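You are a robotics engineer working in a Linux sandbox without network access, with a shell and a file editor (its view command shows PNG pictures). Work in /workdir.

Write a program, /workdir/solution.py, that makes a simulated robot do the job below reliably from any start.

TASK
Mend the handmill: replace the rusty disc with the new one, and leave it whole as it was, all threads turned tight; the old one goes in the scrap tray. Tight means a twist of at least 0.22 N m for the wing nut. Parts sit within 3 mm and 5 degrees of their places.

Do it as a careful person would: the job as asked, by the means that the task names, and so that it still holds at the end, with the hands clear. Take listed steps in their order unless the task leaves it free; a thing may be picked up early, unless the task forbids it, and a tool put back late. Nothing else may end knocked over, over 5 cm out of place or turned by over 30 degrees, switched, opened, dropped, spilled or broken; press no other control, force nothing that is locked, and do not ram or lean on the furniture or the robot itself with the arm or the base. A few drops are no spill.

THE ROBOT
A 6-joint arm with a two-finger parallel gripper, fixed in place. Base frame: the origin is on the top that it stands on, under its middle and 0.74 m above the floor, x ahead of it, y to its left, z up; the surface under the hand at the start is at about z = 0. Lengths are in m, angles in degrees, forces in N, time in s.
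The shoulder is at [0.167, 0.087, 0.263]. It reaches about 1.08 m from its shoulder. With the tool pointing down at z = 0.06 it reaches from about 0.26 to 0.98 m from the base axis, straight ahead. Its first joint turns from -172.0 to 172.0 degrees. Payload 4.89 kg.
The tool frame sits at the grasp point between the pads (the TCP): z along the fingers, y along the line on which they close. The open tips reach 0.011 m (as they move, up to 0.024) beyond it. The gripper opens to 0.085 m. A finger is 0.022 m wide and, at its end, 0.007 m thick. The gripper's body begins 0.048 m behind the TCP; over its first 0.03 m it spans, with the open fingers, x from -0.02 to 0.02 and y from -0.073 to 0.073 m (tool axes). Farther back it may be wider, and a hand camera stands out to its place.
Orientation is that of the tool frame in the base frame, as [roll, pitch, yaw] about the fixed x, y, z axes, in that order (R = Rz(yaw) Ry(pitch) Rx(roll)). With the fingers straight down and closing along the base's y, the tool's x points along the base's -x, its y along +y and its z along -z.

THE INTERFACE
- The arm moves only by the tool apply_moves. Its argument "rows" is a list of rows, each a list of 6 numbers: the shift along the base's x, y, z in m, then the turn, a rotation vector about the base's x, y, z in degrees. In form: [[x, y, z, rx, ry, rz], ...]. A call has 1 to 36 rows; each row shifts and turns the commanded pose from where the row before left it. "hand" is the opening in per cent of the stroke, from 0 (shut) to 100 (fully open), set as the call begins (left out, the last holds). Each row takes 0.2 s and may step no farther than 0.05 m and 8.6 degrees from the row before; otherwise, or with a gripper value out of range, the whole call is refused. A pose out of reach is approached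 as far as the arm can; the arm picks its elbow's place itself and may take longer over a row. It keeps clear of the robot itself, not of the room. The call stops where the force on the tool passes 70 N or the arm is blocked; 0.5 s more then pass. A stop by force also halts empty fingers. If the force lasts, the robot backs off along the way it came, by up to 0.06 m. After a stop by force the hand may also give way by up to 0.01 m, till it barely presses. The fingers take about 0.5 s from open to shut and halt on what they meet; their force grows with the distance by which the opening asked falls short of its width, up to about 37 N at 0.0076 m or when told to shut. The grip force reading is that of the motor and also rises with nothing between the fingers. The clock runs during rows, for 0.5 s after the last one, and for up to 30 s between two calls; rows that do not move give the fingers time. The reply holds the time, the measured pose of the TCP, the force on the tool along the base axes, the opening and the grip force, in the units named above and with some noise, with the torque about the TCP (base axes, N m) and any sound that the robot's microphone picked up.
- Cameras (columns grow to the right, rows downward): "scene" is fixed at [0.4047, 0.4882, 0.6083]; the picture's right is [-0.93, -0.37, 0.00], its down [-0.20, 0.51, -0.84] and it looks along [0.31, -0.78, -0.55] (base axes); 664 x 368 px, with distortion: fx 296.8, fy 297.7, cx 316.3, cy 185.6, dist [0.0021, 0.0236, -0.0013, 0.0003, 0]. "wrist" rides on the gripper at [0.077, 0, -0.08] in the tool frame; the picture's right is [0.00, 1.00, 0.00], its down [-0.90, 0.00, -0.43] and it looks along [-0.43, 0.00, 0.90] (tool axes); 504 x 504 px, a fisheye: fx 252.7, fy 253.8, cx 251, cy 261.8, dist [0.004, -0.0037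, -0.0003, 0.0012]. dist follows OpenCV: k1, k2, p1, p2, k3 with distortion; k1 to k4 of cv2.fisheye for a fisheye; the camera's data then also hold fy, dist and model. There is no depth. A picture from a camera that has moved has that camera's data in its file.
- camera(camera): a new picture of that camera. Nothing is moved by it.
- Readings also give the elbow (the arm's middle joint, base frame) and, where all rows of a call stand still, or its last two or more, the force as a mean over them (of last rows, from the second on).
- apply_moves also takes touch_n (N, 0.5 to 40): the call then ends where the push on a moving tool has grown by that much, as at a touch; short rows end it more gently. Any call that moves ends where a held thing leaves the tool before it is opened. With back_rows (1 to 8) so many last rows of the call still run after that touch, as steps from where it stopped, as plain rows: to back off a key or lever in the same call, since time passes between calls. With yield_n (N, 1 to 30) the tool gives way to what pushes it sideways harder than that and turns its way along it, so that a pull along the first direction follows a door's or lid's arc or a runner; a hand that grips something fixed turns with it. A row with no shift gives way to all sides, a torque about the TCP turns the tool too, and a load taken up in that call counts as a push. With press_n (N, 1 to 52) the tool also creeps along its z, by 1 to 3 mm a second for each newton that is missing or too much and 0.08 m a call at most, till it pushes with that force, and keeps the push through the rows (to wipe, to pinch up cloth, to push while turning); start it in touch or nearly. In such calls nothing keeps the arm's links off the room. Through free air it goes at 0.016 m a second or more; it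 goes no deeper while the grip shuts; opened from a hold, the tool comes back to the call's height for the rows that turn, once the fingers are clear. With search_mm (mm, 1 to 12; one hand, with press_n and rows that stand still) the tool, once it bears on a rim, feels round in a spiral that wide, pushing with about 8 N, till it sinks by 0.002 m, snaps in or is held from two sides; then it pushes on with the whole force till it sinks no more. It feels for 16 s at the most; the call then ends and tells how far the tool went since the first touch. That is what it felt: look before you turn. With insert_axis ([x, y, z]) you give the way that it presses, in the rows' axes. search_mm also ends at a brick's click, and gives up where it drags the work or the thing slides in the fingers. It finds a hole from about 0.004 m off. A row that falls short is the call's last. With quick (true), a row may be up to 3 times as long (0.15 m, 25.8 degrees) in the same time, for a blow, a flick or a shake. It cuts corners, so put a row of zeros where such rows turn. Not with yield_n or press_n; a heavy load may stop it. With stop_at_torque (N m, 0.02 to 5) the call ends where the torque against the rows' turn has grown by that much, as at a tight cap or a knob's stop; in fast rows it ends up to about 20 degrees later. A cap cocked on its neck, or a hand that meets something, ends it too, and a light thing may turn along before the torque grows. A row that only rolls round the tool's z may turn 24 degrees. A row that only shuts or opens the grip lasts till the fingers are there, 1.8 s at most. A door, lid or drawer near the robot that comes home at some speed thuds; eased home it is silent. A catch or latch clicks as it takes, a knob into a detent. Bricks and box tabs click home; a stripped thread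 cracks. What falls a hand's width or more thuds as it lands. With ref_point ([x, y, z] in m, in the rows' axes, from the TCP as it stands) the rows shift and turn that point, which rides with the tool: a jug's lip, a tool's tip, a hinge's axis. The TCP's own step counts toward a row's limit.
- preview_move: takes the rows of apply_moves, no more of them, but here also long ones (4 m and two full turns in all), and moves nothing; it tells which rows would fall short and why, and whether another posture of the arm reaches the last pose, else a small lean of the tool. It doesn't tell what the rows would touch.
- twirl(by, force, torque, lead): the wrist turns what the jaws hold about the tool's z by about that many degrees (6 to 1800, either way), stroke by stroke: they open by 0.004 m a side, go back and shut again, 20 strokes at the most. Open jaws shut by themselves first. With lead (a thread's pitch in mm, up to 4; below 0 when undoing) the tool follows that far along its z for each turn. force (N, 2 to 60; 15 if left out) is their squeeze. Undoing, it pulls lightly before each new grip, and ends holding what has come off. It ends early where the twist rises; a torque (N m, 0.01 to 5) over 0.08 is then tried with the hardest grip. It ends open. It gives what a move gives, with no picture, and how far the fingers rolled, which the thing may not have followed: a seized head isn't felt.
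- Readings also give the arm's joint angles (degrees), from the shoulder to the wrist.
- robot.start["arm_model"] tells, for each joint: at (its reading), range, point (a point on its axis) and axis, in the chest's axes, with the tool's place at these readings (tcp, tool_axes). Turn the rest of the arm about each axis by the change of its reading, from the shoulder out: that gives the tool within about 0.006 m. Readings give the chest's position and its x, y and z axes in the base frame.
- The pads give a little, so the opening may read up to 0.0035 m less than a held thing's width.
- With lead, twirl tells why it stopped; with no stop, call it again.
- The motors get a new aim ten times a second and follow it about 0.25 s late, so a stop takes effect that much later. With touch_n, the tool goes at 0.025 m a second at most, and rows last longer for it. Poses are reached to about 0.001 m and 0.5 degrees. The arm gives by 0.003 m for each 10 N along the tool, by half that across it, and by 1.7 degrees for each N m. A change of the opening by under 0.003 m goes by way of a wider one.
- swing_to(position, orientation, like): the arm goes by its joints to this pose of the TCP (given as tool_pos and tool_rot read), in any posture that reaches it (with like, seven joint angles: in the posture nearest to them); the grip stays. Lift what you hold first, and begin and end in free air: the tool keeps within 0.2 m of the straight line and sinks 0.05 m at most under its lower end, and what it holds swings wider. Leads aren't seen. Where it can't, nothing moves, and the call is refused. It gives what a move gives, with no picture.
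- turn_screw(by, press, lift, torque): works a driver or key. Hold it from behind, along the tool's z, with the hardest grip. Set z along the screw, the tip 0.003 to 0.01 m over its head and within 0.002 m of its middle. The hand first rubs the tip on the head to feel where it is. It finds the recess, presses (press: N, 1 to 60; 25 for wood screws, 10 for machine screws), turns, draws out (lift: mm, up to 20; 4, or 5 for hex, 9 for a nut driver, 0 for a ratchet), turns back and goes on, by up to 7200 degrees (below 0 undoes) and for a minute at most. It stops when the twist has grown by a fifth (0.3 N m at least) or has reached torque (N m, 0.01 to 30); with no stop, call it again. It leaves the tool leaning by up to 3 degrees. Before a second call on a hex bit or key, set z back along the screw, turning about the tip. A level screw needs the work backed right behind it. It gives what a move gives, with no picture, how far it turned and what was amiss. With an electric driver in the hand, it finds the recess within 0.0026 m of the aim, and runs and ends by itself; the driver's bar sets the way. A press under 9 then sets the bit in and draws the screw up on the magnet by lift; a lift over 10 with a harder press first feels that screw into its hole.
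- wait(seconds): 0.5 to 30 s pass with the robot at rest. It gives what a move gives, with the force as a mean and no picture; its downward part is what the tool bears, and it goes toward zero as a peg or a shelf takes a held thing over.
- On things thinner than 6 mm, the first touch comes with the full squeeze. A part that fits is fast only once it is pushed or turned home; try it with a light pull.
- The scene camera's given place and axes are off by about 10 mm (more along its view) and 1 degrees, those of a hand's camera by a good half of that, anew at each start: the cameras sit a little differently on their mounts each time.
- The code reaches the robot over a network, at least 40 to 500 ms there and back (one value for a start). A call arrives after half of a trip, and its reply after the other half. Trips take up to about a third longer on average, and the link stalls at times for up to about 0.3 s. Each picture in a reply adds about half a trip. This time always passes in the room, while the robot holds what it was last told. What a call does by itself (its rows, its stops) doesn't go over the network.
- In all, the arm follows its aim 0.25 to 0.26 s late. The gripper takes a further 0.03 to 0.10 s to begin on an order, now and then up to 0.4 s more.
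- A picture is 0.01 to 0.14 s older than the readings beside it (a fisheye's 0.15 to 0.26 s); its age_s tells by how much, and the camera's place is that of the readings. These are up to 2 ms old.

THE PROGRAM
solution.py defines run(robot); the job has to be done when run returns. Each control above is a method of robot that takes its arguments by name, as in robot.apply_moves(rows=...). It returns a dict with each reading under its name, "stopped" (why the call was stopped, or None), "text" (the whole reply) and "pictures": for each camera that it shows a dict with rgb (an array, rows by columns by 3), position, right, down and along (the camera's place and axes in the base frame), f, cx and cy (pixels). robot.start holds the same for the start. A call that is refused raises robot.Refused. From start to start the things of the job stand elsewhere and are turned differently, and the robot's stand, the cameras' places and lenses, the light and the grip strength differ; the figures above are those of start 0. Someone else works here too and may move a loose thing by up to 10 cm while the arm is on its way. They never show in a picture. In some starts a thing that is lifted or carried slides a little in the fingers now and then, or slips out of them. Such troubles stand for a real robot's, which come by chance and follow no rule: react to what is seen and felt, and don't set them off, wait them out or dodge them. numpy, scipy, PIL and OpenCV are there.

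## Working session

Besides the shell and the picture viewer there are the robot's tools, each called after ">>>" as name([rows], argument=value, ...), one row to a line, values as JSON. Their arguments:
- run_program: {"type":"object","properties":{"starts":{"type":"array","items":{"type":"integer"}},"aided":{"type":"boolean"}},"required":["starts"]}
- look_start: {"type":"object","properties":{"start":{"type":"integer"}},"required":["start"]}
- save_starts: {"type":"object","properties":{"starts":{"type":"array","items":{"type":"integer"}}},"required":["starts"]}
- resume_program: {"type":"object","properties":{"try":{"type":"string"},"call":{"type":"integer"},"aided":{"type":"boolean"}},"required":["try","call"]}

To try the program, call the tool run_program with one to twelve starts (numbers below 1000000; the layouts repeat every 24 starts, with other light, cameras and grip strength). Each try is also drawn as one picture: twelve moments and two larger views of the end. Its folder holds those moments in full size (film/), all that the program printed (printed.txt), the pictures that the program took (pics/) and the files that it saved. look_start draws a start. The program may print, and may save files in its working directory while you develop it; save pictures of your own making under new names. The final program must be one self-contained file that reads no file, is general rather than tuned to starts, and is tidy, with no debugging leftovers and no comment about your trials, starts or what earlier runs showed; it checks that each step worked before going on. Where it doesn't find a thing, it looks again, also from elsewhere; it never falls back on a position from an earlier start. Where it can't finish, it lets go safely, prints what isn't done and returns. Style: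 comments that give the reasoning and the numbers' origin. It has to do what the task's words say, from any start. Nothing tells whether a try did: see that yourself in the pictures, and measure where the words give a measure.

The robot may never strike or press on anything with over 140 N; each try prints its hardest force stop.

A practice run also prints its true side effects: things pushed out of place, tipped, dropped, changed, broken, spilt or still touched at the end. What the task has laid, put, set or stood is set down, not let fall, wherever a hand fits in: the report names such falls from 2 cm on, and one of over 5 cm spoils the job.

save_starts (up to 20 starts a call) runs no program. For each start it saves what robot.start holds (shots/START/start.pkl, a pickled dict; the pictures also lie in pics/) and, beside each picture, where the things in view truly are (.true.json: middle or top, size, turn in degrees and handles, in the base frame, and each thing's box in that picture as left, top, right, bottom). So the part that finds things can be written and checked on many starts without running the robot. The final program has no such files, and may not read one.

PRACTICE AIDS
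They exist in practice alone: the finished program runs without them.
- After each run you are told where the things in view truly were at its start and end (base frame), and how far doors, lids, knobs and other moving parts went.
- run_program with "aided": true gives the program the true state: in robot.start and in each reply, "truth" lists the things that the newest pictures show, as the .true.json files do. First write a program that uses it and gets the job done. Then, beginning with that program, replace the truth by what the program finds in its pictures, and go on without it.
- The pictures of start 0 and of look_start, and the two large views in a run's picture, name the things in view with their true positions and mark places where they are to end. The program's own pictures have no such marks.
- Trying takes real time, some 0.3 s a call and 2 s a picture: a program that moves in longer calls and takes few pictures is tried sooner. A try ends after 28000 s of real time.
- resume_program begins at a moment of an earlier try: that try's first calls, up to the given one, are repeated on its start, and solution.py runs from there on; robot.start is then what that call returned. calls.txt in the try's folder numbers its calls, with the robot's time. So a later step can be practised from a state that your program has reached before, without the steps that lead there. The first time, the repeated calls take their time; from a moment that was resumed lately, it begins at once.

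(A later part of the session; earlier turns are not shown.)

```bash
cd /workdir; sed -n '/311s close_on: yoke/,/fit_part: yoke True/p' runs/023_start1/log.txt | grep -v '^    fit' | cut -c1-300 | grep -v 'look_at.travel'
```

```text
311s close_on: yoke True
  #174 313s take n10 dz72.0 rz0  -> [436.5 -72.  234.2] j-44.7 F[ 0.7  0.1 -2.6] T[0.01, 0.01, 0.02] g7.7/41 
313s take: yoke True
313s sits_well: yoke True held <0.6 0.0 83.8 y-90.0 t180.0> share 0.66 held:err [ 0.7 -0.2  0.4] yaw -0.5 truetilt 0
313s free_place: [443. 338.   0.]
  #178 319s park.set_down.travel n20 dz-123.1 rz56  -> [442.6 339.  110.6] j-43.6 F[ 1.4 -0.4  0.5] T[0.01, 0.0, 0.01] g0.0/29 heard: thud stopped in row 20: the held thing left the tool; the commanded pose is now the measured one
319s set_down RAISED Slipped 
319s park RAISED Slipped 
  #179 320s lose.open n1 dz0.0 rz0 hand=30.6 -> [442.6 339.  110.6] j-43.6 F[0.2 0.1 0.4] T[0.01, 0.0, 0.02] g25.8/0 
320s lose: yoke 
326s make_out: <434.0 -75.7 73.0 y-77.0 t0.0> 0.05
337s make_out: <427.0 347.8 -0.5 y157.2 t0.0> 0.72
337s locate: yoke <427.0 347.8 -0.5 y157.2 t0.0> err [ 1.  -0.2 -0.5] yaw 0.2 truetilt 0
  #200 343s take.close_on.travel n23 dz-32.1 rz-109 hand=30.6 -> [426.5 347.5 113.9] j-39.1 F[ 0.  -0.3  0.5] T[0.0, 0.03, 0.01] g25.8/0 
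  #201 345s take.close_on.feel_down n7 dz-30.0 rz0 touch=5 -> [427.2 348.   84. ] j-39.1 F[-0.4 -0.7  0.1] T[0.06, -0.02, 0.0] g25.8/0 
  #202 346s take.close_on.grip n3 dz0.0 rz0 hand=0 -> [427.2 348.1  84.1] j-39.1 F[0.  0.1 0.1] T[0.04, 0.02, 0.0] g7.3/41 
346s close_on: yoke True
  #203 348s take n10 dz72.0 rz0  -> [427.2 348.7 124.7] j-39.1 F[-0.1 -0.1  0.8] T[0.0, -0.02, -0.01] g0.0/33 stopped in row 7: the held thing left the tool; the commanded pose is now the measured one
348s take RAISED Slipped 
  #204 349s lose.open n1 dz0.0 rz0 hand=30.6 -> [427.2 348.7 124.5] j-39.1 F[ 0.2 -0.1 -0.1] T[-0.01, 0.01, 0.0] g25.9/0 
349s lose: yoke 
356s make_out: <426.8 347.3 -0.2 y156.5 t0.0> 0.75
356s locate: yoke <426.8 347.3 -0.2 y156.5 t0.0> err [ 0.8  0.3 -0.2] yaw -0.5 truetilt 0
  #213 362s take.close_on.travel n23 dz-31.6 rz-112 hand=30.6 -> [426.4 348.5 112.8] j-38.4 F[ 0.4 -0.1  0. ] T[-0.02, -0.02, -0.01] g25.9/0 
  #214 364s take.close_on.feel_down n7 dz-30.0 rz0 touch=5 -> [426.7 348.8  84.1] j-38.4 F[ 0.  -0.9 -0.1] T[0.05, 0.02, -0.01] g25.9/0 
  #215 365s take.close_on.grip n3 dz0.0 rz0 hand=0 -> [426.9 348.7  83.1] j-38.4 F[-0.3 -0.1  0.1] T[0.0, 0.01, 0.03] g7.7/40 
365s close_on: yoke True
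  #216 368s take n10 dz72.0 rz0  -> [426.8 347.8 155.8] j-38.5 F[-0.5  0.1 -3.5] T[0.0, 0.02, 0.03] g7.7/41 
368s take: yoke True
368s sits_well: yoke True held <1.5 -0.0 83.3 y90.0 t180.0> share 0.70 held:err [ 0.2 -0.5 -0.5] yaw -0.4 truetilt 0
368s free_place: [443. 338.   0.]
  #220 370s park.set_down.travel n5 dz-45.0 rz3  -> [442.9 340.7 111.2] j-43.3 F[-0.2 -1.1 -2.6] T[0.01, 0.02, -0.01] g7.7/41 
  #221 372s park.set_down.feel_down n13 dz-50.0 rz0 touch=3 -> [443.7 339.5  83. ] j-43.5 F[-0.8  0.2 -3.4] T[0.01, 0.02, 0.0] g7.7/41 stopped in row 9: TOUCH
  #222 373s park.set_down.let_go.open n1 dz0.0 rz0 hand=28.2 -> [443.8 339.5  83.1] j-43.5 F[ 0.1  0.1 -0.4] T[0.04, 0.0, 0.02] g23.7/0 
  #223 375s park.set_down.let_go n3 dz45.0 rz0  -> [442.6 340.9 127.9] j-43.3 F[-0.3 -0.4 -0.7] T[0.01, 0.0, 0.0] g23.7/0 
375s set_down: yoke True
375s park: yoke True
375s move: yoke 
380s locate_mill: <435.2 -70.5 0.0 y-76.6 t0.0> err [-0.5  0.7  0. ] -0.6
  #232 382s take.close_on.travel n5 dz-70.1 rz-15 hand=58.8 -> [435.1 -70.9 150.4] j-44.3 F[-0.1 -0.4 -0.1] T[0.04, 0.02, 0.0] g49.4/0 
  #233 384s take.close_on.feel_down n7 dz-30.0 rz0 touch=5 -> [435.1 -69.9 120.7] j-44.2 F[ 0.3 -0.5  1.1] T[-0.01, 0.01, 0.01] g49.4/0 
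  #234 385s take.close_on.grip n3 dz0.0 rz0 hand=23.5 -> [435.8 -70.6 121. ] j-44.1 F[ 0.5 -2.3  0.9] T[-0.26, -0.08, 0.1] g31.8/40 
385s close_on: rusty disc True
  #235 387s take n4 dz30.0 rz0  -> [434.9 -70.1 150.7] j-44.2 F[-0.2 -1.1 -0.2] T[0.03, 0.04, 0.01] g29.5/3 
387s take: rusty disc True
388s locate_tray RAISED Slipped 
388s scrap RAISED Slipped 
  #238 389s lose.open n1 dz0.0 rz0 hand=58.8 -> [436.9 -69.8 180.4] j-44.1 F[-0.  -0.  -0.2] T[0.03, -0.01, 0.01] g49.5/0 
389s lose: rusty disc 
392s make_out: <435.2 -69.5 86.0 y0.0 t0.0> 0.91
392s locate: rusty disc <435.2 -69.5 86.0 y0.0 t0.0> err [ 0.2  1.5 -0. ] yaw -14.0 truetilt 0
  #247 394s take.close_on.travel n7 dz-53.7 rz-29 hand=58.8 -> [434.9 -68.8 149.3] j-31.0 F[0.1 0.3 0.2] T[0.0, -0.01, 0.03] g49.5/0 
  #248 396s take.close_on.feel_down n7 dz-30.0 rz0 touch=5 -> [435.4 -69.2 118.9] j-31.0 F[ 0.6 -0.4 -0.6] T[0.04, 0.02, 0.0] g49.5/0 
  #249 398s take.close_on.grip n3 dz0.0 rz0 hand=23.5 -> [435.8 -70.6 119.2] j-31.0 F[ 0.4 -3.5  0.6] T[-0.17, -0.04, 0.05] g31.7/41 
398s close_on: rusty disc True
  #250 399s take n4 dz30.0 rz0  -> [434.1 -69.  149.1] j-31.1 F[ 0.2 -0.6 -4. ] T[0.01, 0.05, 0.01] g31.7/41 
399s take: rusty disc True
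403s locate_tray:  
  #256 405s scrap.set_down.travel n7 dz-185.1 rz9  -> [ 625.  -290.1   64.7] j-39.2 F[-0.2 -0.8 -3.5] T[-0.01, 0.01, 0.0] g31.3/41 
  #257 407s scrap.set_down.feel_down n13 dz-50.0 rz0 touch=3 -> [ 625.1 -290.1   42.4] j-39.2 F[ 0.3  0.1 -2.5] T[-0.01, 0.0, 0.0] g31.3/41 stopped in row 8: TOUCH
  #258 408s scrap.set_down.let_go.open n1 dz0.0 rz0 hand=56.5 -> [ 624.7 -289.6   42.5] j-39.2 F[-0.2  0.1 -0.7] T[-0.02, 0.0, -0.03] g48.0/0 
  #259 409s scrap.set_down.let_go n3 dz45.0 rz0  -> [ 624.3 -289.5   87.2] j-39.2 F[ 0.5 -0.3 -0.3] T[-0.01, -0.04, 0.0] g48.0/0 
409s set_down: rusty disc True
411s locate_tray:  
415s make_out: <625.7 -289.0 4.2 y0.0 t0.0> 0.96
415s locate: rusty disc <625.7 -289.0 4.2 y0.0 t0.0> err [0.7 1.  0.2] yaw -12.0 truetilt 0
415s scrap: rusty disc True
415s move: rusty disc 
420s locate_mill: <435.7 -69.3 0.0 y-76.6 t0.0> err [-0.   1.9  0. ] -0.6
426s make_out: <297.3 172.7 10.4 y9.2 t0.0> 1.00
426s locate: new disc <297.3 172.7 10.4 y9.2 t0.0> err [0.3 1.7 0.4] yaw 0.2 truetilt 0
  #283 430s take.close_on.travel n11 dz-58.6 rz-31 hand=58.8 -> [296.3 173.6  74.9] j-0.1 F[ 0.3 -0.2  0.9] T[0.0, -0.01, 0.0] g50.1/0 
  #284 432s take.close_on.feel_down n7 dz-30.0 rz0 touch=5 -> [297.1 173.8  44.3] j-0.1 F[-0.8 -0.2  0.4] T[-0.02, 0.01, -0.02] g50.1/0 
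  #285 433s take.close_on.grip n3 dz0.0 rz0 hand=23.5 -> [297.  173.8  43.9] j-0.1 F[-0.3 -0.1  2.1] T[0.03, 0.07, -0.01] g32.0/41 
433s close_on: new disc True
  #286 434s take n4 dz30.0 rz0  -> [296.7 172.1  74.3] j-0.4 F[ 0.6 -0.4 -3.3] T[-0.01, 0.02, 0.0] g32.0/41 
434s take: new disc True
  #289 439s fit_part.travel n20 dz77.0 rz-41  -> [435.5 -71.4 151.1] j0.2 F[ 0.5  0.2 -3.4] T[0.01, -0.02, -0.02] g32.0/41 
439s sits_well: new disc True held <-0.1 -0.0 33.5 y180.0 t180.0> share 0.90 held:err [0.6 0.5 0.6] yaw -0.5 truetilt 0
  #292 441s fit_part.sink n1 dz-7.9 rz0  -> [434.8 -69.8 143.1] j0.3 F[-0.5  0.1 -3.6] T[-0.02, 0.01, 0.03] g32.0/41 
  #293 443s fit_part.sink.feel_down n11 dz-30.0 rz0 touch=4 -> [435.3 -70.  133.3] j0.4 F[ 0.2 -0.1 -2.1] T[0.0, -0.02, -0.04] g32.0/41 stopped in row 6: TOUCH
443s sink:  0.013757937421977076
  #294 445s fit_part.sink n7 dz10.2 rz45  -> [435.9 -69.2 143.5] j-44.3 F[ 0.8 -0.1 -3.3] T[0.02, -0.02, 0.02] g32.0/41 
  #295 446s fit_part.sink.feel_down n11 dz-30.0 rz0 touch=4 -> [436.1 -69.9 131.6] j-44.4 F[ 0.3 -0.5 -2.7] T[-0.05, -0.02, 0.01] g32.0/41 stopped in row 6: TOUCH
446s sink:  0.012057937421977069
  #296 447s fit_part.sink n1 dz11.9 rz0  -> [435.7 -69.4 144.3] j-44.4 F[ 0.2 -0.7 -3.2] T[0.01, -0.03, 0.02] g32.0/41 
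  #297 449s fit_part.sink.feel_down n11 dz-30.0 rz0 touch=4 -> [435.8 -70.3 130.8] j-44.5 F[ 1.2 -1.3 -2.3] T[-0.05, -0.05, 0.02] g32.0/41 stopped in row 7: TOUCH
  #298 455s fit_part.sink n3 dz0.0 rz0 press=8 searc=3 -> [435.4 -72.1 119.6] j-44.5 F[ 0.  -2.1  2.3] T[-0.01, -0.01, 0.03] g32.0/41 the tool went since the first touch: [-0.0006, -0.0013, -0.0003] stopped in row 3: it sank and bears again, or is held from two sides; the commanded pose is now the m
  #299 456s fit_part.sink.feel_down n6 dz-18.0 rz0 touch=4 -> [435.4 -72.1 119.6] j-44.5 F[-0.1  0.8 -2.8] T[0.05, -0.04, 0.01] g32.0/41 stopped in row 2: TOUCH
456s sink:  5.79374219770723e-05
  #300 457s fit_part.let_go.open n1 dz0.0 rz0 hand=56.5 -> [435.5 -72.1 119.7] j-44.5 F[ 0.  -0.1 -0.5] T[0.0, -0.02, -0.05] g48.3/0 
  #301 458s fit_part.let_go n3 dz45.0 rz0  -> [434.9 -71.6 164.2] j-44.5 F[0.3 0.2 0.5] T[-0.03, 0.0, 0.0] g48.3/0 
  #303 459s fit_part.excess.travel n4 dz-8.7 rz0 hand=18.8 -> [435.9 -71.1 154.5] j-44.5 F[ 0.9  0.1 -0.9] T[-0.01, 0.01, -0.02] g16.2/0 
  #304 462s fit_part.excess.feel_down n10 dz-28.0 rz0 touch=3 -> [435.7 -68.9 136.2] j-44.2 F[0.3 0.  0.1] T[0.02, 0.02, -0.02] g16.2/0 stopped in row 9: TOUCH
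  #305 463s fit_part.excess n2 dz30.0 rz0  -> [434.7 -69.7 165.6] j-44.4 F[ 0.5 -0.2  0.2] T[0.04, 0.01, 0.0] g16.2/0 
463s excess: new disc 0.00034309887057409894
463s fit_part: new disc True
463s move: new disc 
466s locate_mill: <435.1 -70.2 0.0 y-76.6 t0.0> err [-0.6  1.   0. ] -0.6
473s make_out: <444.0 338.3 -0.2 y159.8 t0.0> 0.76
473s locate: yoke <444.0 338.3 -0.2 y159.8 t0.0> err [ 1.   0.3 -0.2] yaw -0.2 truetilt 0
  #320 479s take.close_on.travel n23 dz-31.4 rz-107 hand=30.6 -> [443.9 338.9 116.3] j-43.5 F[ 0.1 -0.5 -0.6] T[-0.01, 0.0, 0.02] g26.4/0 
  #321 481s take.close_on.feel_down n7 dz-30.0 rz0 touch=5 -> [443.7 338.8  84.9] j-43.5 F[-0.3  0.1 -0.6] T[0.02, -0.02, 0.02] g26.4/0 
  #322 482s take.close_on.grip n3 dz0.0 rz0 hand=0 -> [443.8 338.8  85. ] j-43.5 F[0.4 0.  0.2] T[0.0, -0.12, 0.01] g7.4/40 
482s close_on: yoke True
  #323 485s take n10 dz72.0 rz0  -> [444.1 338.1 155.8] j-43.6 F[ 0.5 -0.7 -2.8] T[0.0, 0.02, 0.0] g7.4/41 
485s take: yoke True
  #326 488s fit_part.travel n19 dz86.1 rz-56  -> [491.8 149.9 247.6] j-43.8 F[-0.8  0.6  0.8] T[-0.02, 0.01, -0.01] g0.0/29 heard: thud stopped in row 10: the held thing left the tool; the commanded pose is now the measured one
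488s fit_part RAISED Slipped 
  #327 489s lose.open n1 dz0.0 rz0 hand=30.6 -> [491.8 149.9 247.6] j-43.9 F[-0.3 -0.   0.1] T[0.0, 0.01, -0.02] g26.0/0 
489s lose: yoke 
492s locate_mill: <435.5 -69.9 0.0 y-76.5 t0.0> err [-0.3  1.3  0. ] -0.5
500s make_out: <486.2 268.2 -0.1 y151.1 t0.0> 0.69
503s make_out: <485.9 268.2 -0.4 y151.1 t0.0> 0.79
503s locate: yoke <485.9 268.2 -0.4 y151.1 t0.0> err [ 0.9  0.2 -0.4] yaw 0.1 truetilt 0
  #348 509s take.close_on.travel n23 dz-31.8 rz-106 hand=30.6 -> [485.6 267.8 116.3] j-44.4 F[0.7 0.9 0.7] T[-0.02, -0.01, 0.01] g26.0/0 
  #349 511s take.close_on.feel_down n7 dz-30.0 rz0 touch=5 -> [485.6 267.7  84.7] j-44.4 F[ 0.2  0.3 -0.3] T[0.01, -0.02, 0.01] g26.0/0 
  #350 512s take.close_on.grip n3 dz0.0 rz0 hand=0 -> [485.7 267.7  84.9] j-44.4 F[-0.3 -0.1  0.3] T[-0.05, -0.04, 0.01] g7.4/41 
512s close_on: yoke True
  #351 515s take n10 dz72.0 rz0  -> [484.9 268.1 156.9] j-44.4 F[ 1.   0.7 -3.3] T[-0.02, -0.02, 0.02] g7.4/41 
515s take: yoke True
  #354 519s fit_part.travel n16 dz86.2 rz-48  -> [434.7 -69.3 243.4] j-44.4 F[ 0.  -0.4 -2. ] T[-0.01, 0.06, 0.04] g7.4/41 
519s sits_well: yoke True held <-0.4 0.0 87.7 y90.0 t180.0> share 0.70 held:err [-0.  -0.1  0.7] yaw -0.6 truetilt 0
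  #356 520s fit_part.sink n1 dz-5.6 rz-0  -> [435.  -70.4 237.4] j-44.5 F[-0.5 -0.7 -2.3] T[0.05, 0.01, -0.01] g7.4/40 
  #357 526s fit_part.sink.feel_down n27 dz-78.0 rz0 touch=4 -> [434.9 -70.2 165.9] j-44.5 F[ 0.7 -0.9 -3.2] T[-0.03, 0.0, 0.0] g7.4/41 stopped in row 27: TOUCH
526s sink:  0.00018730689981369397
  #358 527s fit_part.let_go.open n1 dz0.0 rz0 hand=28.2 -> [434.9 -70.2 165.9] j-44.5 F[ 0.2  0.1 -0.7] T[-0.02, 0.03, 0.04] g23.6/0 
  #359 528s fit_part.let_go n3 dz45.0 rz0  -> [434.4 -68.6 210.6] j-44.4 F[-0.2 -0.6 -0.3] T[-0.01, 0.04, 0.01] g23.6/0 
  #361 529s fit_part.excess.travel n2 dz-10.9 rz0 hand=0 -> [434.8 -70.3 200.5] j-44.5 F[-1.2  0.8 -0.2] T[-0.01, 0.02, 0.01] g0.0/33 
  #362 532s fit_part.excess.feel_down n10 dz-28.0 rz0 touch=3 -> [435.6 -70.  179.9] j-44.5 F[ 0.3 -0.3  1. ] T[0.03, 0.01, -0.01] g0.0/33 stopped in row 9: TOUCH
  #363 533s fit_part.excess n2 dz30.0 rz0  -> [435.5 -69.  210.8] j-44.3 F[-0.2 -0.4  1.8] T[0.02, 0.03, -0.02] g0.0/33 
533s excess: yoke -9.999999999998899e-05
533s fit_part: yoke True
```

View /workdir/runs/023_start1/film.png

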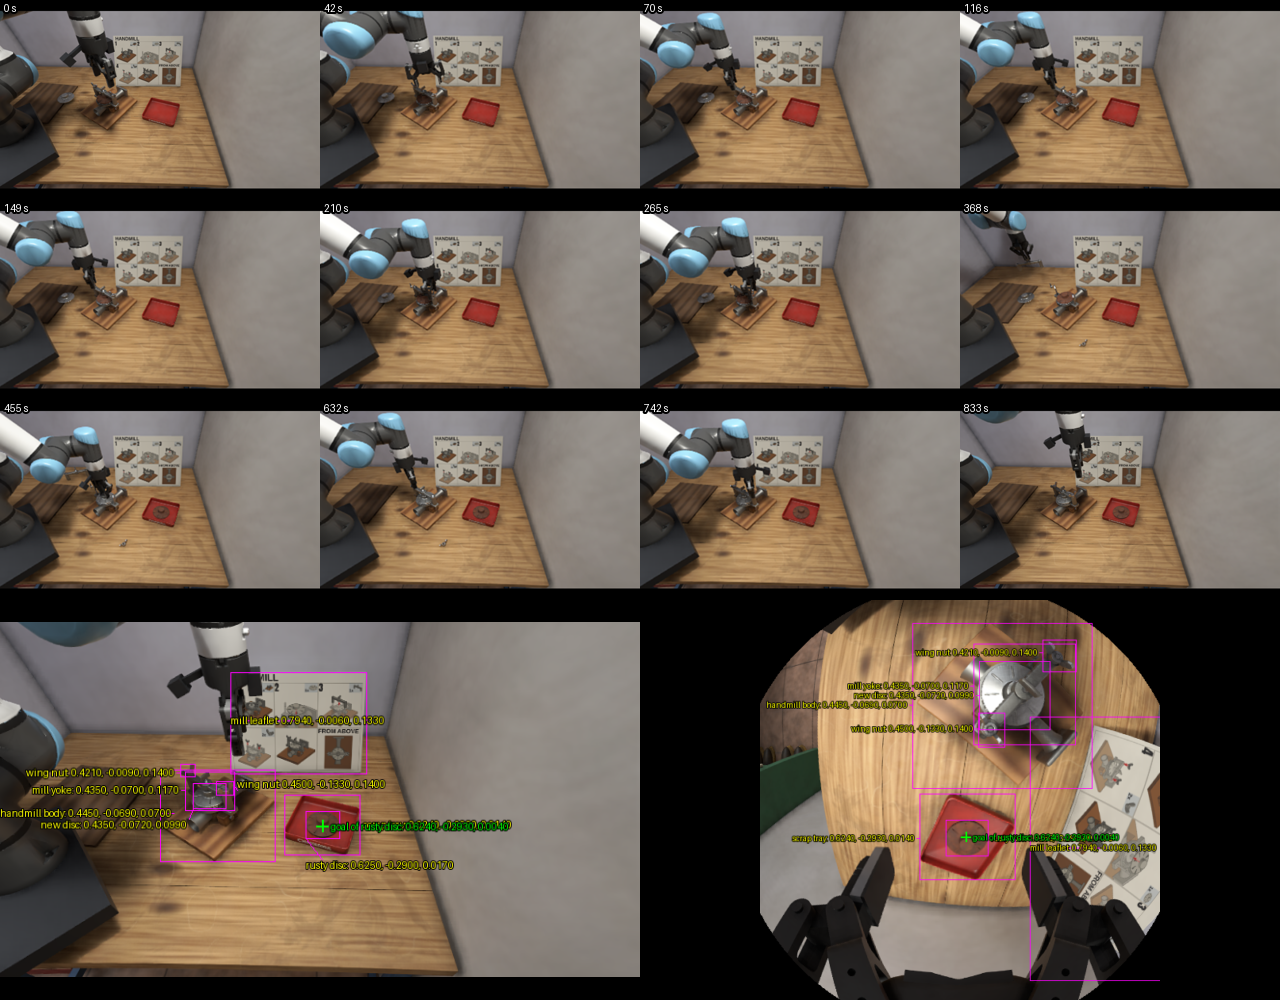

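>>> run_program(starts=[12,21,7,6,101,102,103,104,105,106,107,109], aided=true)

```text
start 12: the program ran to its end; ended at 830 s after 445 calls; force stops 0; side effects: none; picture: runs/024_start12/film.png
truly, at the start (base frame, m): handmill body middle [0.492, -0.132, 0.07], turned -74.0 degrees; new disc middle [0.438, 0.155, 0.023], turned -139.0 degrees; mill yoke middle [0.483, -0.135, 0.117], turned -74.0 degrees; wing nut middle [0.465, -0.074, 0.14], turned -74.0 degrees; wing nut middle [0.501, -0.196, 0.14], turned -74.0 degrees; rusty disc middle [0.483, -0.135, 0.099], turned -74.0 degrees; scrap tray top [0.715, -0.304, 0.004], turned -35.0 degrees
truly, at the end (base frame, m): handmill body middle [0.491, -0.132, 0.07], turned -74.0 degrees; new disc middle [0.482, -0.135, 0.099], turned -164.0 degrees; mill yoke middle [0.481, -0.135, 0.117], turned -74.0 degrees; wing nut middle [0.463, -0.073, 0.14], turned -170.0 degrees; wing nut middle [0.499, -0.196, 0.14], turned -2.0 degrees; rusty disc middle [0.716, -0.304, 0.017], turned -60.0 degrees; scrap tray top [0.715, -0.304, 0.004], turned -35.0 degrees; scrap tray middle [0.715, -0.304, 0.014], turned -35.0 degrees
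The mill is mended.
t 829.5 calls 445

start 21: the program ran to its end; ended at 771 s after 433 calls; force stops 0; side effects: none; picture: runs/024_start21/film.png
truly, at the start (base frame, m): handmill body middle [0.478, -0.142, 0.07], turned -80.0 degrees; new disc middle [0.437, 0.183, 0.023], turned 99.0 degrees; mill yoke middle [0.468, -0.144, 0.117], turned -80.0 degrees; wing nut middle [0.457, -0.081, 0.14], turned -80.0 degrees; wing nut middle [0.479, -0.207, 0.14], turned -80.0 degrees; rusty disc middle [0.468, -0.144, 0.099], turned -80.0 degrees; scrap tray top [0.722, -0.327, 0.004], turned -52.0 degrees; mill parts board middle [0.301, 0.14, 0.005], turned -34.0 degrees
truly, at the end (base frame, m): handmill body middle [0.477, -0.142, 0.07], turned -80.0 degrees; new disc middle [0.467, -0.144, 0.099], turned 100.0 degrees; mill yoke middle [0.468, -0.144, 0.117], turned -80.0 degrees; wing nut middle [0.456, -0.081, 0.14], turned -170.0 degrees; wing nut middle [0.479, -0.207, 0.14], turned 180.0 degrees; rusty disc middle [0.72, -0.328, 0.017], turned -60.0 degrees; scrap tray top [0.722, -0.327, 0.004], turned -52.0 degrees; scrap tray middle [0.722, -0.327, 0.014], turned -52.0 degrees
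The mill is mended.
t 770.5 calls 433

start 7: the program ran to its end; ended at 823 s after 430 calls; force stops 0; side effects: none; picture: runs/024_start7/film.png
truly, at the start (base frame, m): handmill body middle [0.49, -0.143, 0.07], turned -39.0 degrees; new disc middle [0.429, 0.105, 0.021], turned 102.0 degrees; mill yoke middle [0.484, -0.151, 0.117], turned -39.0 degrees; wing nut middle [0.434, -0.111, 0.14], turned -39.0 degrees; wing nut middle [0.534, -0.191, 0.14], turned -39.0 degrees; rusty disc middle [0.484, -0.151, 0.099], turned -39.0 degrees; scrap tray top [0.714, -0.36, 0.004], turned -65.0 degrees; mill parts board middle [0.33, 0.229, 0.005], turned -25.0 degrees
truly, at the end (base frame, m): handmill body middle [0.49, -0.143, 0.07], turned -39.0 degrees; new disc middle [0.483, -0.151, 0.099], turned 51.0 degrees; mill yoke middle [0.484, -0.15, 0.117], turned -39.0 degrees; wing nut middle [0.433, -0.11, 0.14], turned 1.0 degrees; wing nut middle [0.533, -0.191, 0.14], turned 1.0 degrees; rusty disc middle [0.712, -0.36, 0.017], turned -30.0 degrees; scrap tray top [0.714, -0.36, 0.004], turned -65.0 degrees; mill leaflet middle [0.851, -0.107, 0.133], turned -37.0 degrees; scrap tray middle [0.714, -0.36, 0.014], turned -65.0 degrees
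The mill is mended.
t 823.3 calls 430

start 6: the program ran to its end; ended at 956 s after 473 calls; force stops 0; side effects: none; picture: runs/024_start6/film.png
truly, at the start (base frame, m): handmill body middle [0.307, 0.162, 0.07], turned -127.0 degrees; new disc middle [0.37, 0.434, 0.023], turned 79.0 degrees; mill yoke middle [0.299, 0.168, 0.117], turned -127.0 degrees; wing nut middle [0.338, 0.219, 0.14], turned -127.0 degrees; wing nut middle [0.261, 0.116, 0.14], turned -127.0 degrees; rusty disc middle [0.299, 0.168, 0.099], turned -127.0 degrees; scrap tray top [0.283, -0.161, 0.004], turned -99.0 degrees; mill parts board middle [0.229, 0.496, 0.005], turned -97.0 degrees
truly, at the end (base frame, m): handmill body middle [0.301, 0.165, 0.07], turned -125.0 degrees; new disc middle [0.293, 0.171, 0.099], turned 55.0 degrees; mill yoke middle [0.293, 0.171, 0.117], turned -125.0 degrees; wing nut middle [0.33, 0.223, 0.14], turned -117.0 degrees; wing nut middle [0.256, 0.118, 0.14], turned -136.0 degrees; rusty disc middle [0.302, -0.164, 0.017], turned 150.0 degrees; scrap tray top [0.283, -0.161, 0.004], turned -99.0 degrees; mill parts board middle [0.229, 0.496, 0.005], turned -97.0 degrees
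The mill is mended.
t 955.6 calls 473

start 101: the program ran to its end; ended at 764 s after 460 calls; force stops 0; side effects: none; picture: runs/024_start101/film.png
truly, at the start (base frame, m): handmill body middle [0.342, 0.011, 0.07], turned -165.0 degrees; new disc middle [0.558, 0.185, 0.022], turned -28.0 degrees; mill yoke middle [0.339, 0.02, 0.117], turned -165.0 degrees; wing nut middle [0.401, 0.037, 0.14], turned -165.0 degrees; wing nut middle [0.277, 0.004, 0.14], turned -165.0 degrees; rusty disc middle [0.339, 0.02, 0.099], turned -165.0 degrees; scrap tray top [0.214, -0.245, 0.004], turned -144.0 degrees; mill parts board middle [0.608, 0.32, 0.005], turned -125.0 degrees
truly, at the end (base frame, m): handmill body middle [0.338, 0.013, 0.07], turned -164.0 degrees; new disc middle [0.335, 0.022, 0.099], turned -76.0 degrees; mill yoke middle [0.335, 0.024, 0.117], turned -164.0 degrees; wing nut middle [0.397, 0.04, 0.14], turned 30.0 degrees; wing nut middle [0.274, 0.004, 0.14], turned 11.0 degrees; rusty disc middle [0.214, -0.246, 0.017], turned 120.0 degrees; scrap tray top [0.214, -0.245, 0.004], turned -144.0 degrees; mill leaflet middle [0.408, -0.38, 0.133], turned -133.0 degrees; scrap tray middle [0.214, -0.245, 0.014], turned -144.0 degrees
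The mill is mended.
t 763.6 calls 460

start 102: the program ran to its end; ended at 909 s after 507 calls; force stops 0; side effects: none; picture: runs/024_start102/film.png
truly, at the start (base frame, m): handmill body middle [0.307, 0.162, 0.07], turned -127.0 degrees; new disc middle [0.37, 0.434, 0.023], turned 79.0 degrees; mill yoke middle [0.299, 0.168, 0.117], turned -127.0 degrees; wing nut middle [0.337, 0.219, 0.14], turned -127.0 degrees; wing nut middle [0.261, 0.117, 0.14], turned -127.0 degrees; rusty disc middle [0.299, 0.168, 0.099], turned -127.0 degrees; scrap tray top [0.283, -0.161, 0.004], turned -99.0 degrees; mill leaflet middle [0.578, -0.105, 0.133], turned -91.0 degrees; scrap tray middle [0.283, -0.161, 0.014], turned -99.0 degrees
truly, at the end (base frame, m): handmill body middle [0.303, 0.163, 0.07], turned -127.0 degrees; new disc middle [0.295, 0.169, 0.099], turned 53.0 degrees; mill yoke middle [0.296, 0.169, 0.117], turned -127.0 degrees; wing nut middle [0.333, 0.22, 0.14], turned -123.0 degrees; wing nut middle [0.256, 0.117, 0.14], turned -140.0 degrees; rusty disc middle [0.302, -0.166, 0.017], turned 153.0 degrees; scrap tray top [0.283, -0.161, 0.004], turned -99.0 degrees; mill parts board middle [0.229, 0.496, 0.005], turned -97.0 degrees
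The mill is mended.
t 909.1 calls 507

start 103: the program ran to its end; ended at 720 s after 430 calls; force stops 0; side effects: none; picture: runs/024_start103/film.png
truly, at the start (base frame, m): handmill body middle [0.49, -0.143, 0.07], turned -39.0 degrees; new disc middle [0.429, 0.105, 0.021], turned 102.0 degrees; mill yoke middle [0.484, -0.151, 0.117], turned -39.0 degrees; wing nut middle [0.434, -0.11, 0.14], turned -39.0 degrees; wing nut middle [0.534, -0.191, 0.14], turned -39.0 degrees; rusty disc middle [0.484, -0.151, 0.099], turned -39.0 degrees; scrap tray top [0.714, -0.36, 0.004], turned -65.0 degrees
truly, at the end (base frame, m): handmill body middle [0.49, -0.143, 0.07], turned -39.0 degrees; new disc middle [0.484, -0.151, 0.099], turned 51.0 degrees; mill yoke middle [0.485, -0.151, 0.117], turned -39.0 degrees; wing nut middle [0.434, -0.111, 0.14], turned -175.0 degrees; wing nut middle [0.533, -0.191, 0.14], turned -179.0 degrees; rusty disc middle [0.715, -0.361, 0.017], turned -30.0 degrees; scrap tray top [0.714, -0.36, 0.004], turned -65.0 degrees; mill leaflet middle [0.851, -0.107, 0.133], turned -37.0 degrees; scrap tray middle [0.714, -0.36, 0.014], turned -65.0 degrees
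The mill is mended.
t 719.8 calls 430

start 104: the program ran to its end; ended at 775 s after 466 calls; force stops 0; side effects: none; picture: runs/024_start104/film.png
truly, at the start (base frame, m): handmill body middle [0.36, -0.213, 0.07], turned 142.0 degrees; new disc middle [0.772, -0.344, 0.023], turned -100.0 degrees; mill yoke middle [0.366, -0.205, 0.117], turned 142.0 degrees; wing nut middle [0.416, -0.244, 0.14], turned 142.0 degrees; wing nut middle [0.315, -0.165, 0.14], turned 142.0 degrees; rusty disc middle [0.366, -0.205, 0.099], turned 142.0 degrees; scrap tray top [0.072, -0.278, 0.004], turned -170.0 degrees
truly, at the end (base frame, m): handmill body middle [0.359, -0.212, 0.07], turned 142.0 degrees; new disc middle [0.365, -0.205, 0.099], turned -128.0 degrees; mill yoke middle [0.365, -0.205, 0.117], turned 142.0 degrees; wing nut middle [0.416, -0.244, 0.14], turned 166.0 degrees; wing nut middle [0.315, -0.165, 0.14], turned -19.0 degrees; rusty disc middle [0.101, -0.293, 0.017], turned -120.0 degrees; scrap tray top [0.072, -0.278, 0.004], turned -170.0 degrees; scrap tray middle [0.072, -0.278, 0.014], turned -170.0 degrees; mill leaflet middle [0.06, -0.55, 0.133], turned 174.0 degrees
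The mill is mended.
t 774.6 calls 466

start 105: the program ran to its end; ended at 725 s after 433 calls; force stops 0; side effects: none; picture: runs/024_start105/film.png
truly, at the start (base frame, m): handmill body middle [0.445, -0.071, 0.07], turned -10.0 degrees; new disc middle [0.283, 0.257, 0.023], turned 15.0 degrees; mill yoke middle [0.443, -0.081, 0.117], turned -10.0 degrees; wing nut middle [0.38, -0.069, 0.14], turned -10.0 degrees; wing nut middle [0.506, -0.092, 0.14], turned -10.0 degrees; rusty disc middle [0.443, -0.081, 0.099], turned -10.0 degrees; scrap tray top [0.643, -0.26, 0.004], turned -44.0 degrees; mill parts board middle [0.262, 0.282, 0.005], turned -61.0 degrees
truly, at the end (base frame, m): handmill body middle [0.444, -0.069, 0.07], turned -10.0 degrees; new disc middle [0.442, -0.079, 0.099], turned -100.0 degrees; mill yoke middle [0.443, -0.079, 0.117], turned -10.0 degrees; wing nut middle [0.38, -0.068, 0.14], turned 4.0 degrees; wing nut middle [0.506, -0.09, 0.14], turned 16.0 degrees; rusty disc middle [0.642, -0.259, 0.017], turned 0.0 degrees; scrap tray top [0.643, -0.26, 0.004], turned -44.0 degrees; mill leaflet middle [0.853, -0.066, 0.133], turned -41.0 degrees; scrap tray middle [0.643, -0.26, 0.014], turned -44.0 degrees
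The mill is mended.
t 724.7 calls 433

start 106: the program ran to its end; ended at 733 s after 429 calls; force stops 0; side effects: none; picture: runs/024_start106/film.png
truly, at the start (base frame, m): handmill body middle [0.371, -0.293, 0.07], turned -158.0 degrees; new disc middle [0.67, -0.317, 0.023], turned 24.0 degrees; mill yoke middle [0.368, -0.283, 0.117], turned -158.0 degrees; wing nut middle [0.427, -0.26, 0.14], turned -158.0 degrees; wing nut middle [0.308, -0.307, 0.14], turned -158.0 degrees; rusty disc middle [0.368, -0.283, 0.099], turned -158.0 degrees; scrap tray top [0.117, -0.284, 0.004], turned -165.0 degrees; mill leaflet middle [0.089, -0.579, 0.133], turned 180.0 degrees; scrap tray middle [0.117, -0.284, 0.014], turned -165.0 degrees
truly, at the end (base frame, m): handmill body middle [0.371, -0.291, 0.07], turned -158.0 degrees; new disc middle [0.368, -0.282, 0.099], turned 21.0 degrees; mill yoke middle [0.368, -0.282, 0.117], turned -158.0 degrees; wing nut middle [0.427, -0.258, 0.14], turned -11.0 degrees; wing nut middle [0.308, -0.306, 0.14], turned 149.0 degrees; rusty disc middle [0.117, -0.281, 0.017], turned 150.0 degrees; scrap tray top [0.117, -0.284, 0.004], turned -165.0 degrees; scrap tray middle [0.117, -0.284, 0.014], turned -165.0 degrees; mill leaflet middle [0.089, -0.579, 0.133], turned 180.0 degrees
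The mill is mended.
t 732.5 calls 429

start 107: the program ran to its end; ended at 849 s after 455 calls; force stops 0; side effects: none; picture: runs/024_start107/film.png
truly, at the start (base frame, m): handmill body middle [0.41, 0.21, 0.07], turned 27.0 degrees; new disc middle [0.072, 0.412, 0.023], turned -52.0 degrees; mill yoke middle [0.414, 0.201, 0.117], turned 27.0 degrees; wing nut middle [0.357, 0.173, 0.14], turned 27.0 degrees; wing nut middle [0.472, 0.23, 0.14], turned 27.0 degrees; rusty disc middle [0.414, 0.201, 0.099], turned 27.0 degrees; scrap tray top [0.674, 0.231, 0.004], turned 17.0 degrees; scrap tray middle [0.674, 0.231, 0.014], turned 17.0 degrees; mill leaflet middle [0.709, 0.516, 0.133], turned -10.0 degrees
truly, at the end (base frame, m): handmill body middle [0.409, 0.211, 0.07], turned 26.0 degrees; new disc middle [0.413, 0.201, 0.099], turned -153.0 degrees; mill yoke middle [0.414, 0.203, 0.117], turned 26.0 degrees; wing nut middle [0.356, 0.173, 0.14], turned -142.0 degrees; wing nut middle [0.47, 0.23, 0.14], turned -129.0 degrees; rusty disc middle [0.672, 0.231, 0.017], turned 30.0 degrees; scrap tray top [0.674, 0.231, 0.004], turned 17.0 degrees; scrap tray middle [0.674, 0.231, 0.014], turned 17.0 degrees; mill leaflet middle [0.709, 0.516, 0.133], turned -10.0 degrees
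The mill is mended.
t 848.4 calls 455

start 109: the program ran to its end; ended at 931 s after 458 calls; force stops 0; side effects: none; picture: runs/024_start109/film.png
truly, at the start (base frame, m): handmill body middle [0.507, -0.167, 0.07], turned -52.0 degrees; new disc middle [0.504, 0.086, 0.013], turned -136.0 degrees; mill yoke middle [0.499, -0.173, 0.117], turned -52.0 degrees; wing nut middle [0.46, -0.123, 0.14], turned -52.0 degrees; wing nut middle [0.539, -0.224, 0.14], turned -52.0 degrees; rusty disc middle [0.499, -0.173, 0.099], turned -52.0 degrees; scrap tray top [0.658, -0.372, 0.004], turned -31.0 degrees
truly, at the end (base frame, m): handmill body middle [0.507, -0.167, 0.07], turned -52.0 degrees; new disc middle [0.499, -0.174, 0.099], turned 129.0 degrees; mill yoke middle [0.5, -0.173, 0.117], turned -52.0 degrees; wing nut middle [0.46, -0.123, 0.14], turned 5.0 degrees; wing nut middle [0.539, -0.223, 0.14], turned -180.0 degrees; rusty disc middle [0.659, -0.37, 0.017], turned -59.0 degrees; scrap tray top [0.658, -0.372, 0.004], turned -31.0 degrees; scrap tray middle [0.658, -0.372, 0.014], turned -31.0 degrees; mill leaflet middle [0.87, -0.113, 0.133], turned -36.0 degrees
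The mill is mended.
t 930.4 calls 458
```

```bash
cd /workdir; for d in runs/024_*; do echo "== $d $(grep -c leant $d/log.txt)"; grep -E 'RAISED|False|lose|: None' $d/log.txt | grep -v -E '^  #|run_down' | cut -c1-140;  grep -E 'thud|left the tool' $d/log.txt | cut -c1-200; done; for d in 024_start6 024_start101 024_start102 023_start0; do echo == $d; grep -E 'slide_mill|locate_mill:' runs/$d/log.txt | grep -v -E 'look_at|close_on|let_go' | cut -c1-170 | awk '/slide_mill/{print prev; print; p=1; next} {if(p)print; p=0; prev=$0}' | uniq; done
```

```text
== runs/024_start101 0
48s close_on: yoke True
327s close_on: yoke True
349s close_on: rusty disc True
389s close_on: new disc True
427s close_on: yoke True
464s close_on: wing nut True
605s close_on: wing nut True
741s close_on: yoke True
== runs/024_start102 0
58s close_on: yoke True
77s close_on: yoke True
385s close_on: yoke True
411s close_on: rusty disc True
455s close_on: new disc True
504s close_on: yoke True
547s close_on: wing nut True
549s take RAISED Slipped 
550s lose: wing nut 
572s close_on: wing nut True
728s close_on: wing nut True
882s close_on: yoke True
== runs/024_start103 0
304s close_on: yoke True
328s close_on: rusty disc True
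363s close_on: new disc True
398s close_on: yoke True
436s close_on: wing nut True
577s close_on: wing nut True
== runs/024_start104 0
310s close_on: yoke True
333s close_on: rusty disc True
379s close_on: new disc True
420s close_on: yoke True
457s close_on: wing nut True
463s sits_well: wing nut False held <-0.2 0.0 32.4 y-90.0 t180.0> share 0.65 held:err [ 0.2 -0.4 -1.2] yaw -0.0 truetilt 1
463s start_thread: wing nut False
465s screw_on: wing nut False
465s sits_well: wing nut False held <-0.2 0.0 32.4 y-90.0 t180.0> share 0.73 held:err [ 0.4  0.  -1.2] yaw -0.0 truetilt 1
493s close_on: wing nut True
632s close_on: wing nut True
== runs/024_start105 0
308s close_on: yoke True
332s close_on: rusty disc True
366s close_on: new disc True
412s close_on: yoke True
448s close_on: wing nut True
586s close_on: wing nut True
== runs/024_start106 0
316s close_on: yoke True
340s close_on: rusty disc True
376s close_on: new disc True
410s close_on: yoke True
445s close_on: wing nut True
590s close_on: wing nut True
== runs/024_start107 0
344s close_on: yoke True
371s close_on: rusty disc True
413s close_on: new disc True
414s take RAISED Slipped 
415s lose: new disc 
438s close_on: new disc True
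494s close_on: yoke True
537s close_on: wing nut True
692s close_on: wing nut True
== runs/024_start109 0
370s close_on: yoke True
400s close_on: rusty disc True
447s close_on: new disc True
497s close_on: yoke True
546s close_on: wing nut True
711s close_on: wing nut True
723s sits_well: wing nut False held <-0.9 0.0 34.8 y90.0 t180.0> share 0.73 held:err [-0.2 -0.5  0.2] yaw 0.4 truetilt 2
723s start_thread: wing nut False
726s screw_on: wing nut False
726s sits_well: wing nut False held <-0.9 0.0 37.9 y90.0 t180.0> share 0.72 held:err [-0.   0.3 -2.8] yaw 0.3 truetilt 2
762s close_on: wing nut True
== runs/024_start12 0
354s close_on: yoke True
357s take RAISED Slipped 
358s lose: yoke 
369s close_on: yoke True
396s close_on: rusty disc True
437s close_on: new disc True
475s close_on: yoke True
519s close_on: wing nut True
676s close_on: wing nut True
== runs/024_start21 0
336s close_on: yoke True
360s close_on: rusty disc True
397s close_on: new disc True
436s close_on: yoke True
477s close_on: wing nut True
623s close_on: wing nut True
== runs/024_start6 0
64s close_on: yoke True
400s close_on: yoke True
430s close_on: rusty disc True
483s close_on: new disc True
540s close_on: yoke True
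594s close_on: wing nut True
762s close_on: wing nut True
924s close_on: yoke True
== runs/024_start7 0
353s close_on: yoke True
381s close_on: rusty disc True
425s close_on: new disc True
469s close_on: yoke True
513s close_on: wing nut True
668s close_on: wing nut True
== 024_start6
56s locate_mill: <299.2 167.5 0.0 y-126.8 t0.0> err [-0.2 -0.1  0. ] 0.2
  #40 65s make_room.slide_mill n1 dz4.0 rz0  -> [298.9 167.8 162.9] j-135.5 F[ 2.2 -0.2 -9.2] T[-0.03, -0.05, 0.05] g7.7/27 
56s locate_mill: <299.2 167.5 0.0 y-126.8 t0.0> err [-0.2 -0.1  0. ] 0.2
  #41 68s make_room.slide_mill n7 dz0.0 rz0 touch=30 -> [311.9 175.5 164. ] j-134.0 F[-13.8  -8.9  -1.3] T[-0.12, 0.28, 0.02] g7.7/27 
56s locate_mill: <299.2 167.5 0.0 y-126.8 t0.0> err [-0.2 -0.1  0. ] 0.2
  #42 69s make_room.slide_mill n1 dz-3.1 rz0  -> [311.6 175.2 164. ] j-134.2 F[-2.3 -1.6  1.6] T[-0.01, 0.07, -0.05] g7.7/27 
77s locate_mill: <309.5 176.8 0.0 y-128.8 t0.0> err [-0.1  0.8  0. ] 0.2
77s slide_mill:  
83s locate_mill: <309.6 176.7 0.0 y-128.8 t0.0> err [0.  0.8 0. ] 0.2
916s locate_mill: <309.6 178.0 0.0 y-128.9 t0.0> err [0.9 1.  0. ] 0.1
  #449 926s put_back.slide_mill n1 dz4.0 rz0  -> [309.2 177.  163.3] j-131.4 F[-2.3 -3.  -6.9] T[-0.06, 0.01, 0.03] g7.6/27 
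916s locate_mill: <309.6 178.0 0.0 y-128.9 t0.0> err [0.9 1.  0. ] 0.1
  #450 928s put_back.slide_mill n7 dz0.0 rz0 touch=30 -> [293.9 170.6 164.7] j-133.1 F[ 7.4  8.3 -8.9] T[0.2, 0.0, 0.22] g7.6/26 
916s locate_mill: <309.6 178.0 0.0 y-128.9 t0.0> err [0.9 1.  0. ] 0.1
  #451 929s put_back.slide_mill n1 dz-2.4 rz0  -> [294.  170.8 164.7] j-132.7 F[-0.2  0.   0.2] T[0.05, 0.0, 0.21] g7.6/27 
937s locate_mill: <294.0 171.2 0.0 y-124.9 t0.0> err [0.8 0.8 0. ] 0.1
937s slide_mill:  
== 024_start101
41s locate_mill: <337.7 19.9 0.0 y-165.0 t0.0> err [-1.8 -0.3  0. ] -0.0
  #40 49s make_room.slide_mill n1 dz4.0 rz0  -> [337.7  21.1 163.2] j-129.8 F[  9.2   0.9 -13. ] T[-0.04, -0.16, 0.07] g7.8/43 
41s locate_mill: <337.7 19.9 0.0 y-165.0 t0.0> err [-1.8 -0.3  0. ] -0.0
  #41 52s make_room.slide_mill n13 dz0.0 rz0 touch=30 -> [369.9  20.4 163.8] j-126.8 F[-12.4   0.6  -5.2] T[0.04, 0.23, 0.0] g7.8/43 
41s locate_mill: <337.7 19.9 0.0 y-165.0 t0.0> err [-1.8 -0.3  0. ] -0.0
  #42 53s make_room.slide_mill n1 dz-3.1 rz0  -> [369.8  20.3 163.8] j-126.9 F[-3.9  4.1  0.5] T[0.09, 0.17, -0.07] g7.8/43 
58s locate_mill: <368.7 21.7 0.0 y-166.9 t0.0> err [-1.2  0.4  0. ] 0.1
58s slide_mill:  
61s locate_mill: <368.2 21.8 0.0 y-167.0 t0.0> err [-1.7  0.5 -0. ] 0.0
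734s locate_mill: <369.2 23.4 0.0 y-166.5 t0.0> err [ 0.5  1.1 -0. ] 0.5
  #436 742s put_back.slide_mill n1 dz4.0 rz0  -> [369.5  22.9 163.4] j54.6 F[ 2.8 -0.2 -9.8] T[-0.02, -0.07, 0.03] g7.4/42 
734s locate_mill: <369.2 23.4 0.0 y-166.5 t0.0> err [ 0.5  1.1 -0. ] 0.5
  #437 745s put_back.slide_mill n13 dz0.0 rz0 touch=30 -> [334.9  22.9 163.8] j51.4 F[ 11.8  -0.8 -10.4] T[0.01, -0.09, 0.18] g7.4/42 
734s locate_mill: <369.2 23.4 0.0 y-166.5 t0.0> err [ 0.5  1.1 -0. ] 0.5
  #438 746s put_back.slide_mill n1 dz-3.2 rz0  -> [335.3  23.  163.5] j51.7 F[ 6.1 -1.7 -1.5] T[-0.05, 0.01, 0.16] g7.4/43 
752s locate_mill: <335.2 22.3 0.0 y-163.1 t0.0> err [-0.   0.2 -0. ] 0.9
752s slide_mill:  
== 024_start102
50s locate_mill: <299.5 167.5 0.0 y-126.8 t0.0> err [ 0.1 -0.2  0. ] 0.2
  #40 59s make_room.slide_mill n1 dz4.0 rz0  -> [299.4 167.7 162.2] j44.6 F[  0.4  -3.4 -10.4] T[-0.11, 0.03, 0.04] g7.7/36 
50s locate_mill: <299.5 167.5 0.0 y-126.8 t0.0> err [ 0.1 -0.2  0. ] 0.2
  #41 61s make_room.slide_mill n7 dz0.0 rz0 touch=30 -> [306.8 173.5 161.6] j45.5 F[10.6  6.8 -1. ] T[0.18, -0.31, 0.0] g7.7/36 stopped in row 6: TOUCH
50s locate_mill: <299.5 167.5 0.0 y-126.8 t0.0> err [ 0.1 -0.2  0. ] 0.2
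  #42 62s make_room.slide_mill n1 dz0.0 rz0  -> [306.8 173.5 161.7] j45.5 F[10.9  7.2 -0.1] T[0.12, -0.21, 0.01] g7.7/36 
69s locate_mill: <306.1 174.3 0.0 y-128.5 t0.0> err [-0.4  0.4 -0. ] 0.5
  #56 78s make_room.slide_mill n1 dz4.0 rz0  -> [305.2 175.4 163. ] j47.7 F[  5.    4.7 -14.2] T[0.11, -0.04, 0.05] g7.3/35 
69s locate_mill: <306.1 174.3 0.0 y-128.5 t0.0> err [-0.4  0.4 -0. ] 0.5
  #57 80s make_room.slide_mill n4 dz0.0 rz0 touch=30 -> [311.5 176.5 163.9] j47.9 F[-9.5  0.7 -8.5] T[0.05, 0.24, -0.02] g7.3/35 
69s locate_mill: <306.1 174.3 0.0 y-128.5 t0.0> err [-0.4  0.4 -0. ] 0.5
  #58 80s make_room.slide_mill n1 dz-3.4 rz0  -> [311.  176.5 163.9] j48.1 F[ 2.3 -0.1 -6.1] T[0.0, -0.04, 0.04] g7.3/36 
88s locate_mill: <311.9 175.4 0.0 y-129.8 t0.0> err [0.2 0.3 0. ] 0.2
88s slide_mill:  
92s locate_mill: <312.0 175.4 0.0 y-129.8 t0.0> err [ 0.3  0.3 -0. ] 0.2
875s locate_mill: <311.5 175.9 0.0 y-130.2 t0.0> err [ 0.8  0.8 -0. ] -0.2
  #483 883s put_back.slide_mill n1 dz4.0 rz0  -> [311.6 175.1 163.9] j-130.9 F[  3.    0.7 -11.4] T[0.0, -0.05, 0.03] g7.6/36 
875s locate_mill: <311.5 175.9 0.0 y-130.2 t0.0> err [ 0.8  0.8 -0. ] -0.2
  #484 885s put_back.slide_mill n7 dz0.0 rz0 touch=30 -> [296.3 168.2 164.4] j-132.5 F[  6.    8.1 -10.5] T[0.06, -0.24, 0.15] g7.6/36 
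875s locate_mill: <311.5 175.9 0.0 y-130.2 t0.0> err [ 0.8  0.8 -0. ] -0.2
  #485 886s put_back.slide_mill n1 dz-2.5 rz0  -> [296.4 168.2 164.4] j-132.4 F[-3.8  3.2  0.8] T[0.07, 0.03, 0.16] g7.6/36 
894s locate_mill: <295.7 168.6 0.0 y-126.6 t0.0> err [ 0.3 -0.   0. ] 0.4
894s slide_mill:  
== 023_start0
47s locate_mill: <325.1 -63.1 0.0 y-171.7 t0.0> err [ 0.4  0.5 -0. ] 0.3
  #40 56s make_room.slide_mill n1 dz4.0 rz0  -> [324.5 -62.7 163.4] j38.8 F[  3.8  -2.8 -11.1] T[-0.06, -0.07, -0.03] g7.5/37 
47s locate_mill: <325.1 -63.1 0.0 y-171.7 t0.0> err [ 0.4  0.5 -0. ] 0.3
  #41 57s make_room.slide_mill n13 dz0.0 rz0 touch=30 -> [332.4 -64.6 163.5] j39.7 F[ 8.4 -2.   0.7] T[-0.03, -0.22, -0.02] g7.5/37 stopped in row 5: TOUCH
47s locate_mill: <325.1 -63.1 0.0 y-171.7 t0.0> err [ 0.4  0.5 -0. ] 0.3
  #42 58s make_room.slide_mill n1 dz0.0 rz0  -> [332.4 -64.6 163.5] j39.7 F[ 8.  -1.9  0.1] T[-0.03, -0.14, 0.05] g7.5/37 
66s locate_mill: <332.4 -63.6 0.0 y-173.4 t0.0> err [-0.5  0.9  0. ] -0.4
  #56 74s make_room.slide_mill n1 dz4.0 rz0  -> [331.9 -62.5 163.3] j41.9 F[  6.7  -3.8 -14.2] T[-0.09, -0.14, 0.04] g7.6/36 
66s locate_mill: <332.4 -63.6 0.0 y-173.4 t0.0> err [-0.5  0.9  0. ] -0.4
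  #57 77s make_room.slide_mill n11 dz0.0 rz0 touch=30 -> [355.7 -72.8 163.7] j43.8 F[-10.3   5.4  -7.8] T[0.22, 0.12, -0.02] g7.6/36 
66s locate_mill: <332.4 -63.6 0.0 y-173.4 t0.0> err [-0.5  0.9  0. ] -0.4
  #58 78s make_room.slide_mill n1 dz-3.3 rz0  -> [355.3 -72.6 163.8] j43.7 F[ 2.9  0.  -0.3] T[0.04, -0.01, 0.01] g7.6/37 
84s locate_mill: <355.3 -72.4 0.0 y-175.2 t0.0> err [0.1 0.1 0. ] -0.2
84s slide_mill:  
87s locate_mill: <355.2 -72.5 0.0 y-175.2 t0.0> err [0.  0.1 0. ] -0.2
787s locate_mill: <353.9 -71.8 0.0 y-175.5 t0.0> err [-0.3  0.7  0. ] 0.5
  #449 796s put_back.slide_mill n1 dz4.0 rz0  -> [354.  -71.2 163.3] j45.4 F[  2.3   0.8 -10.2] T[0.01, -0.02, 0.01] g7.7/37 
787s locate_mill: <353.9 -71.8 0.0 y-175.5 t0.0> err [-0.3  0.7  0. ] 0.5
  #450 799s put_back.slide_mill n13 dz0.0 rz0 touch=30 -> [320.5 -59.2 163.8] j41.8 F[  8.3  -2.3 -11.7] T[0.04, -0.07, 0.16] g7.7/37 
787s locate_mill: <353.9 -71.8 0.0 y-175.5 t0.0> err [-0.3  0.7  0. ] 0.5
  #451 800s put_back.slide_mill n1 dz-3.2 rz0  -> [320.6 -59.1 163.8] j42.1 F[-0.7  0.3  0.3] T[-0.02, -0.04, 0.19] g7.7/37 
808s locate_mill: <321.0 -60.1 0.0 y-172.1 t0.0> err [ 0.4  0.5 -0. ] -0.1
808s slide_mill:  
```

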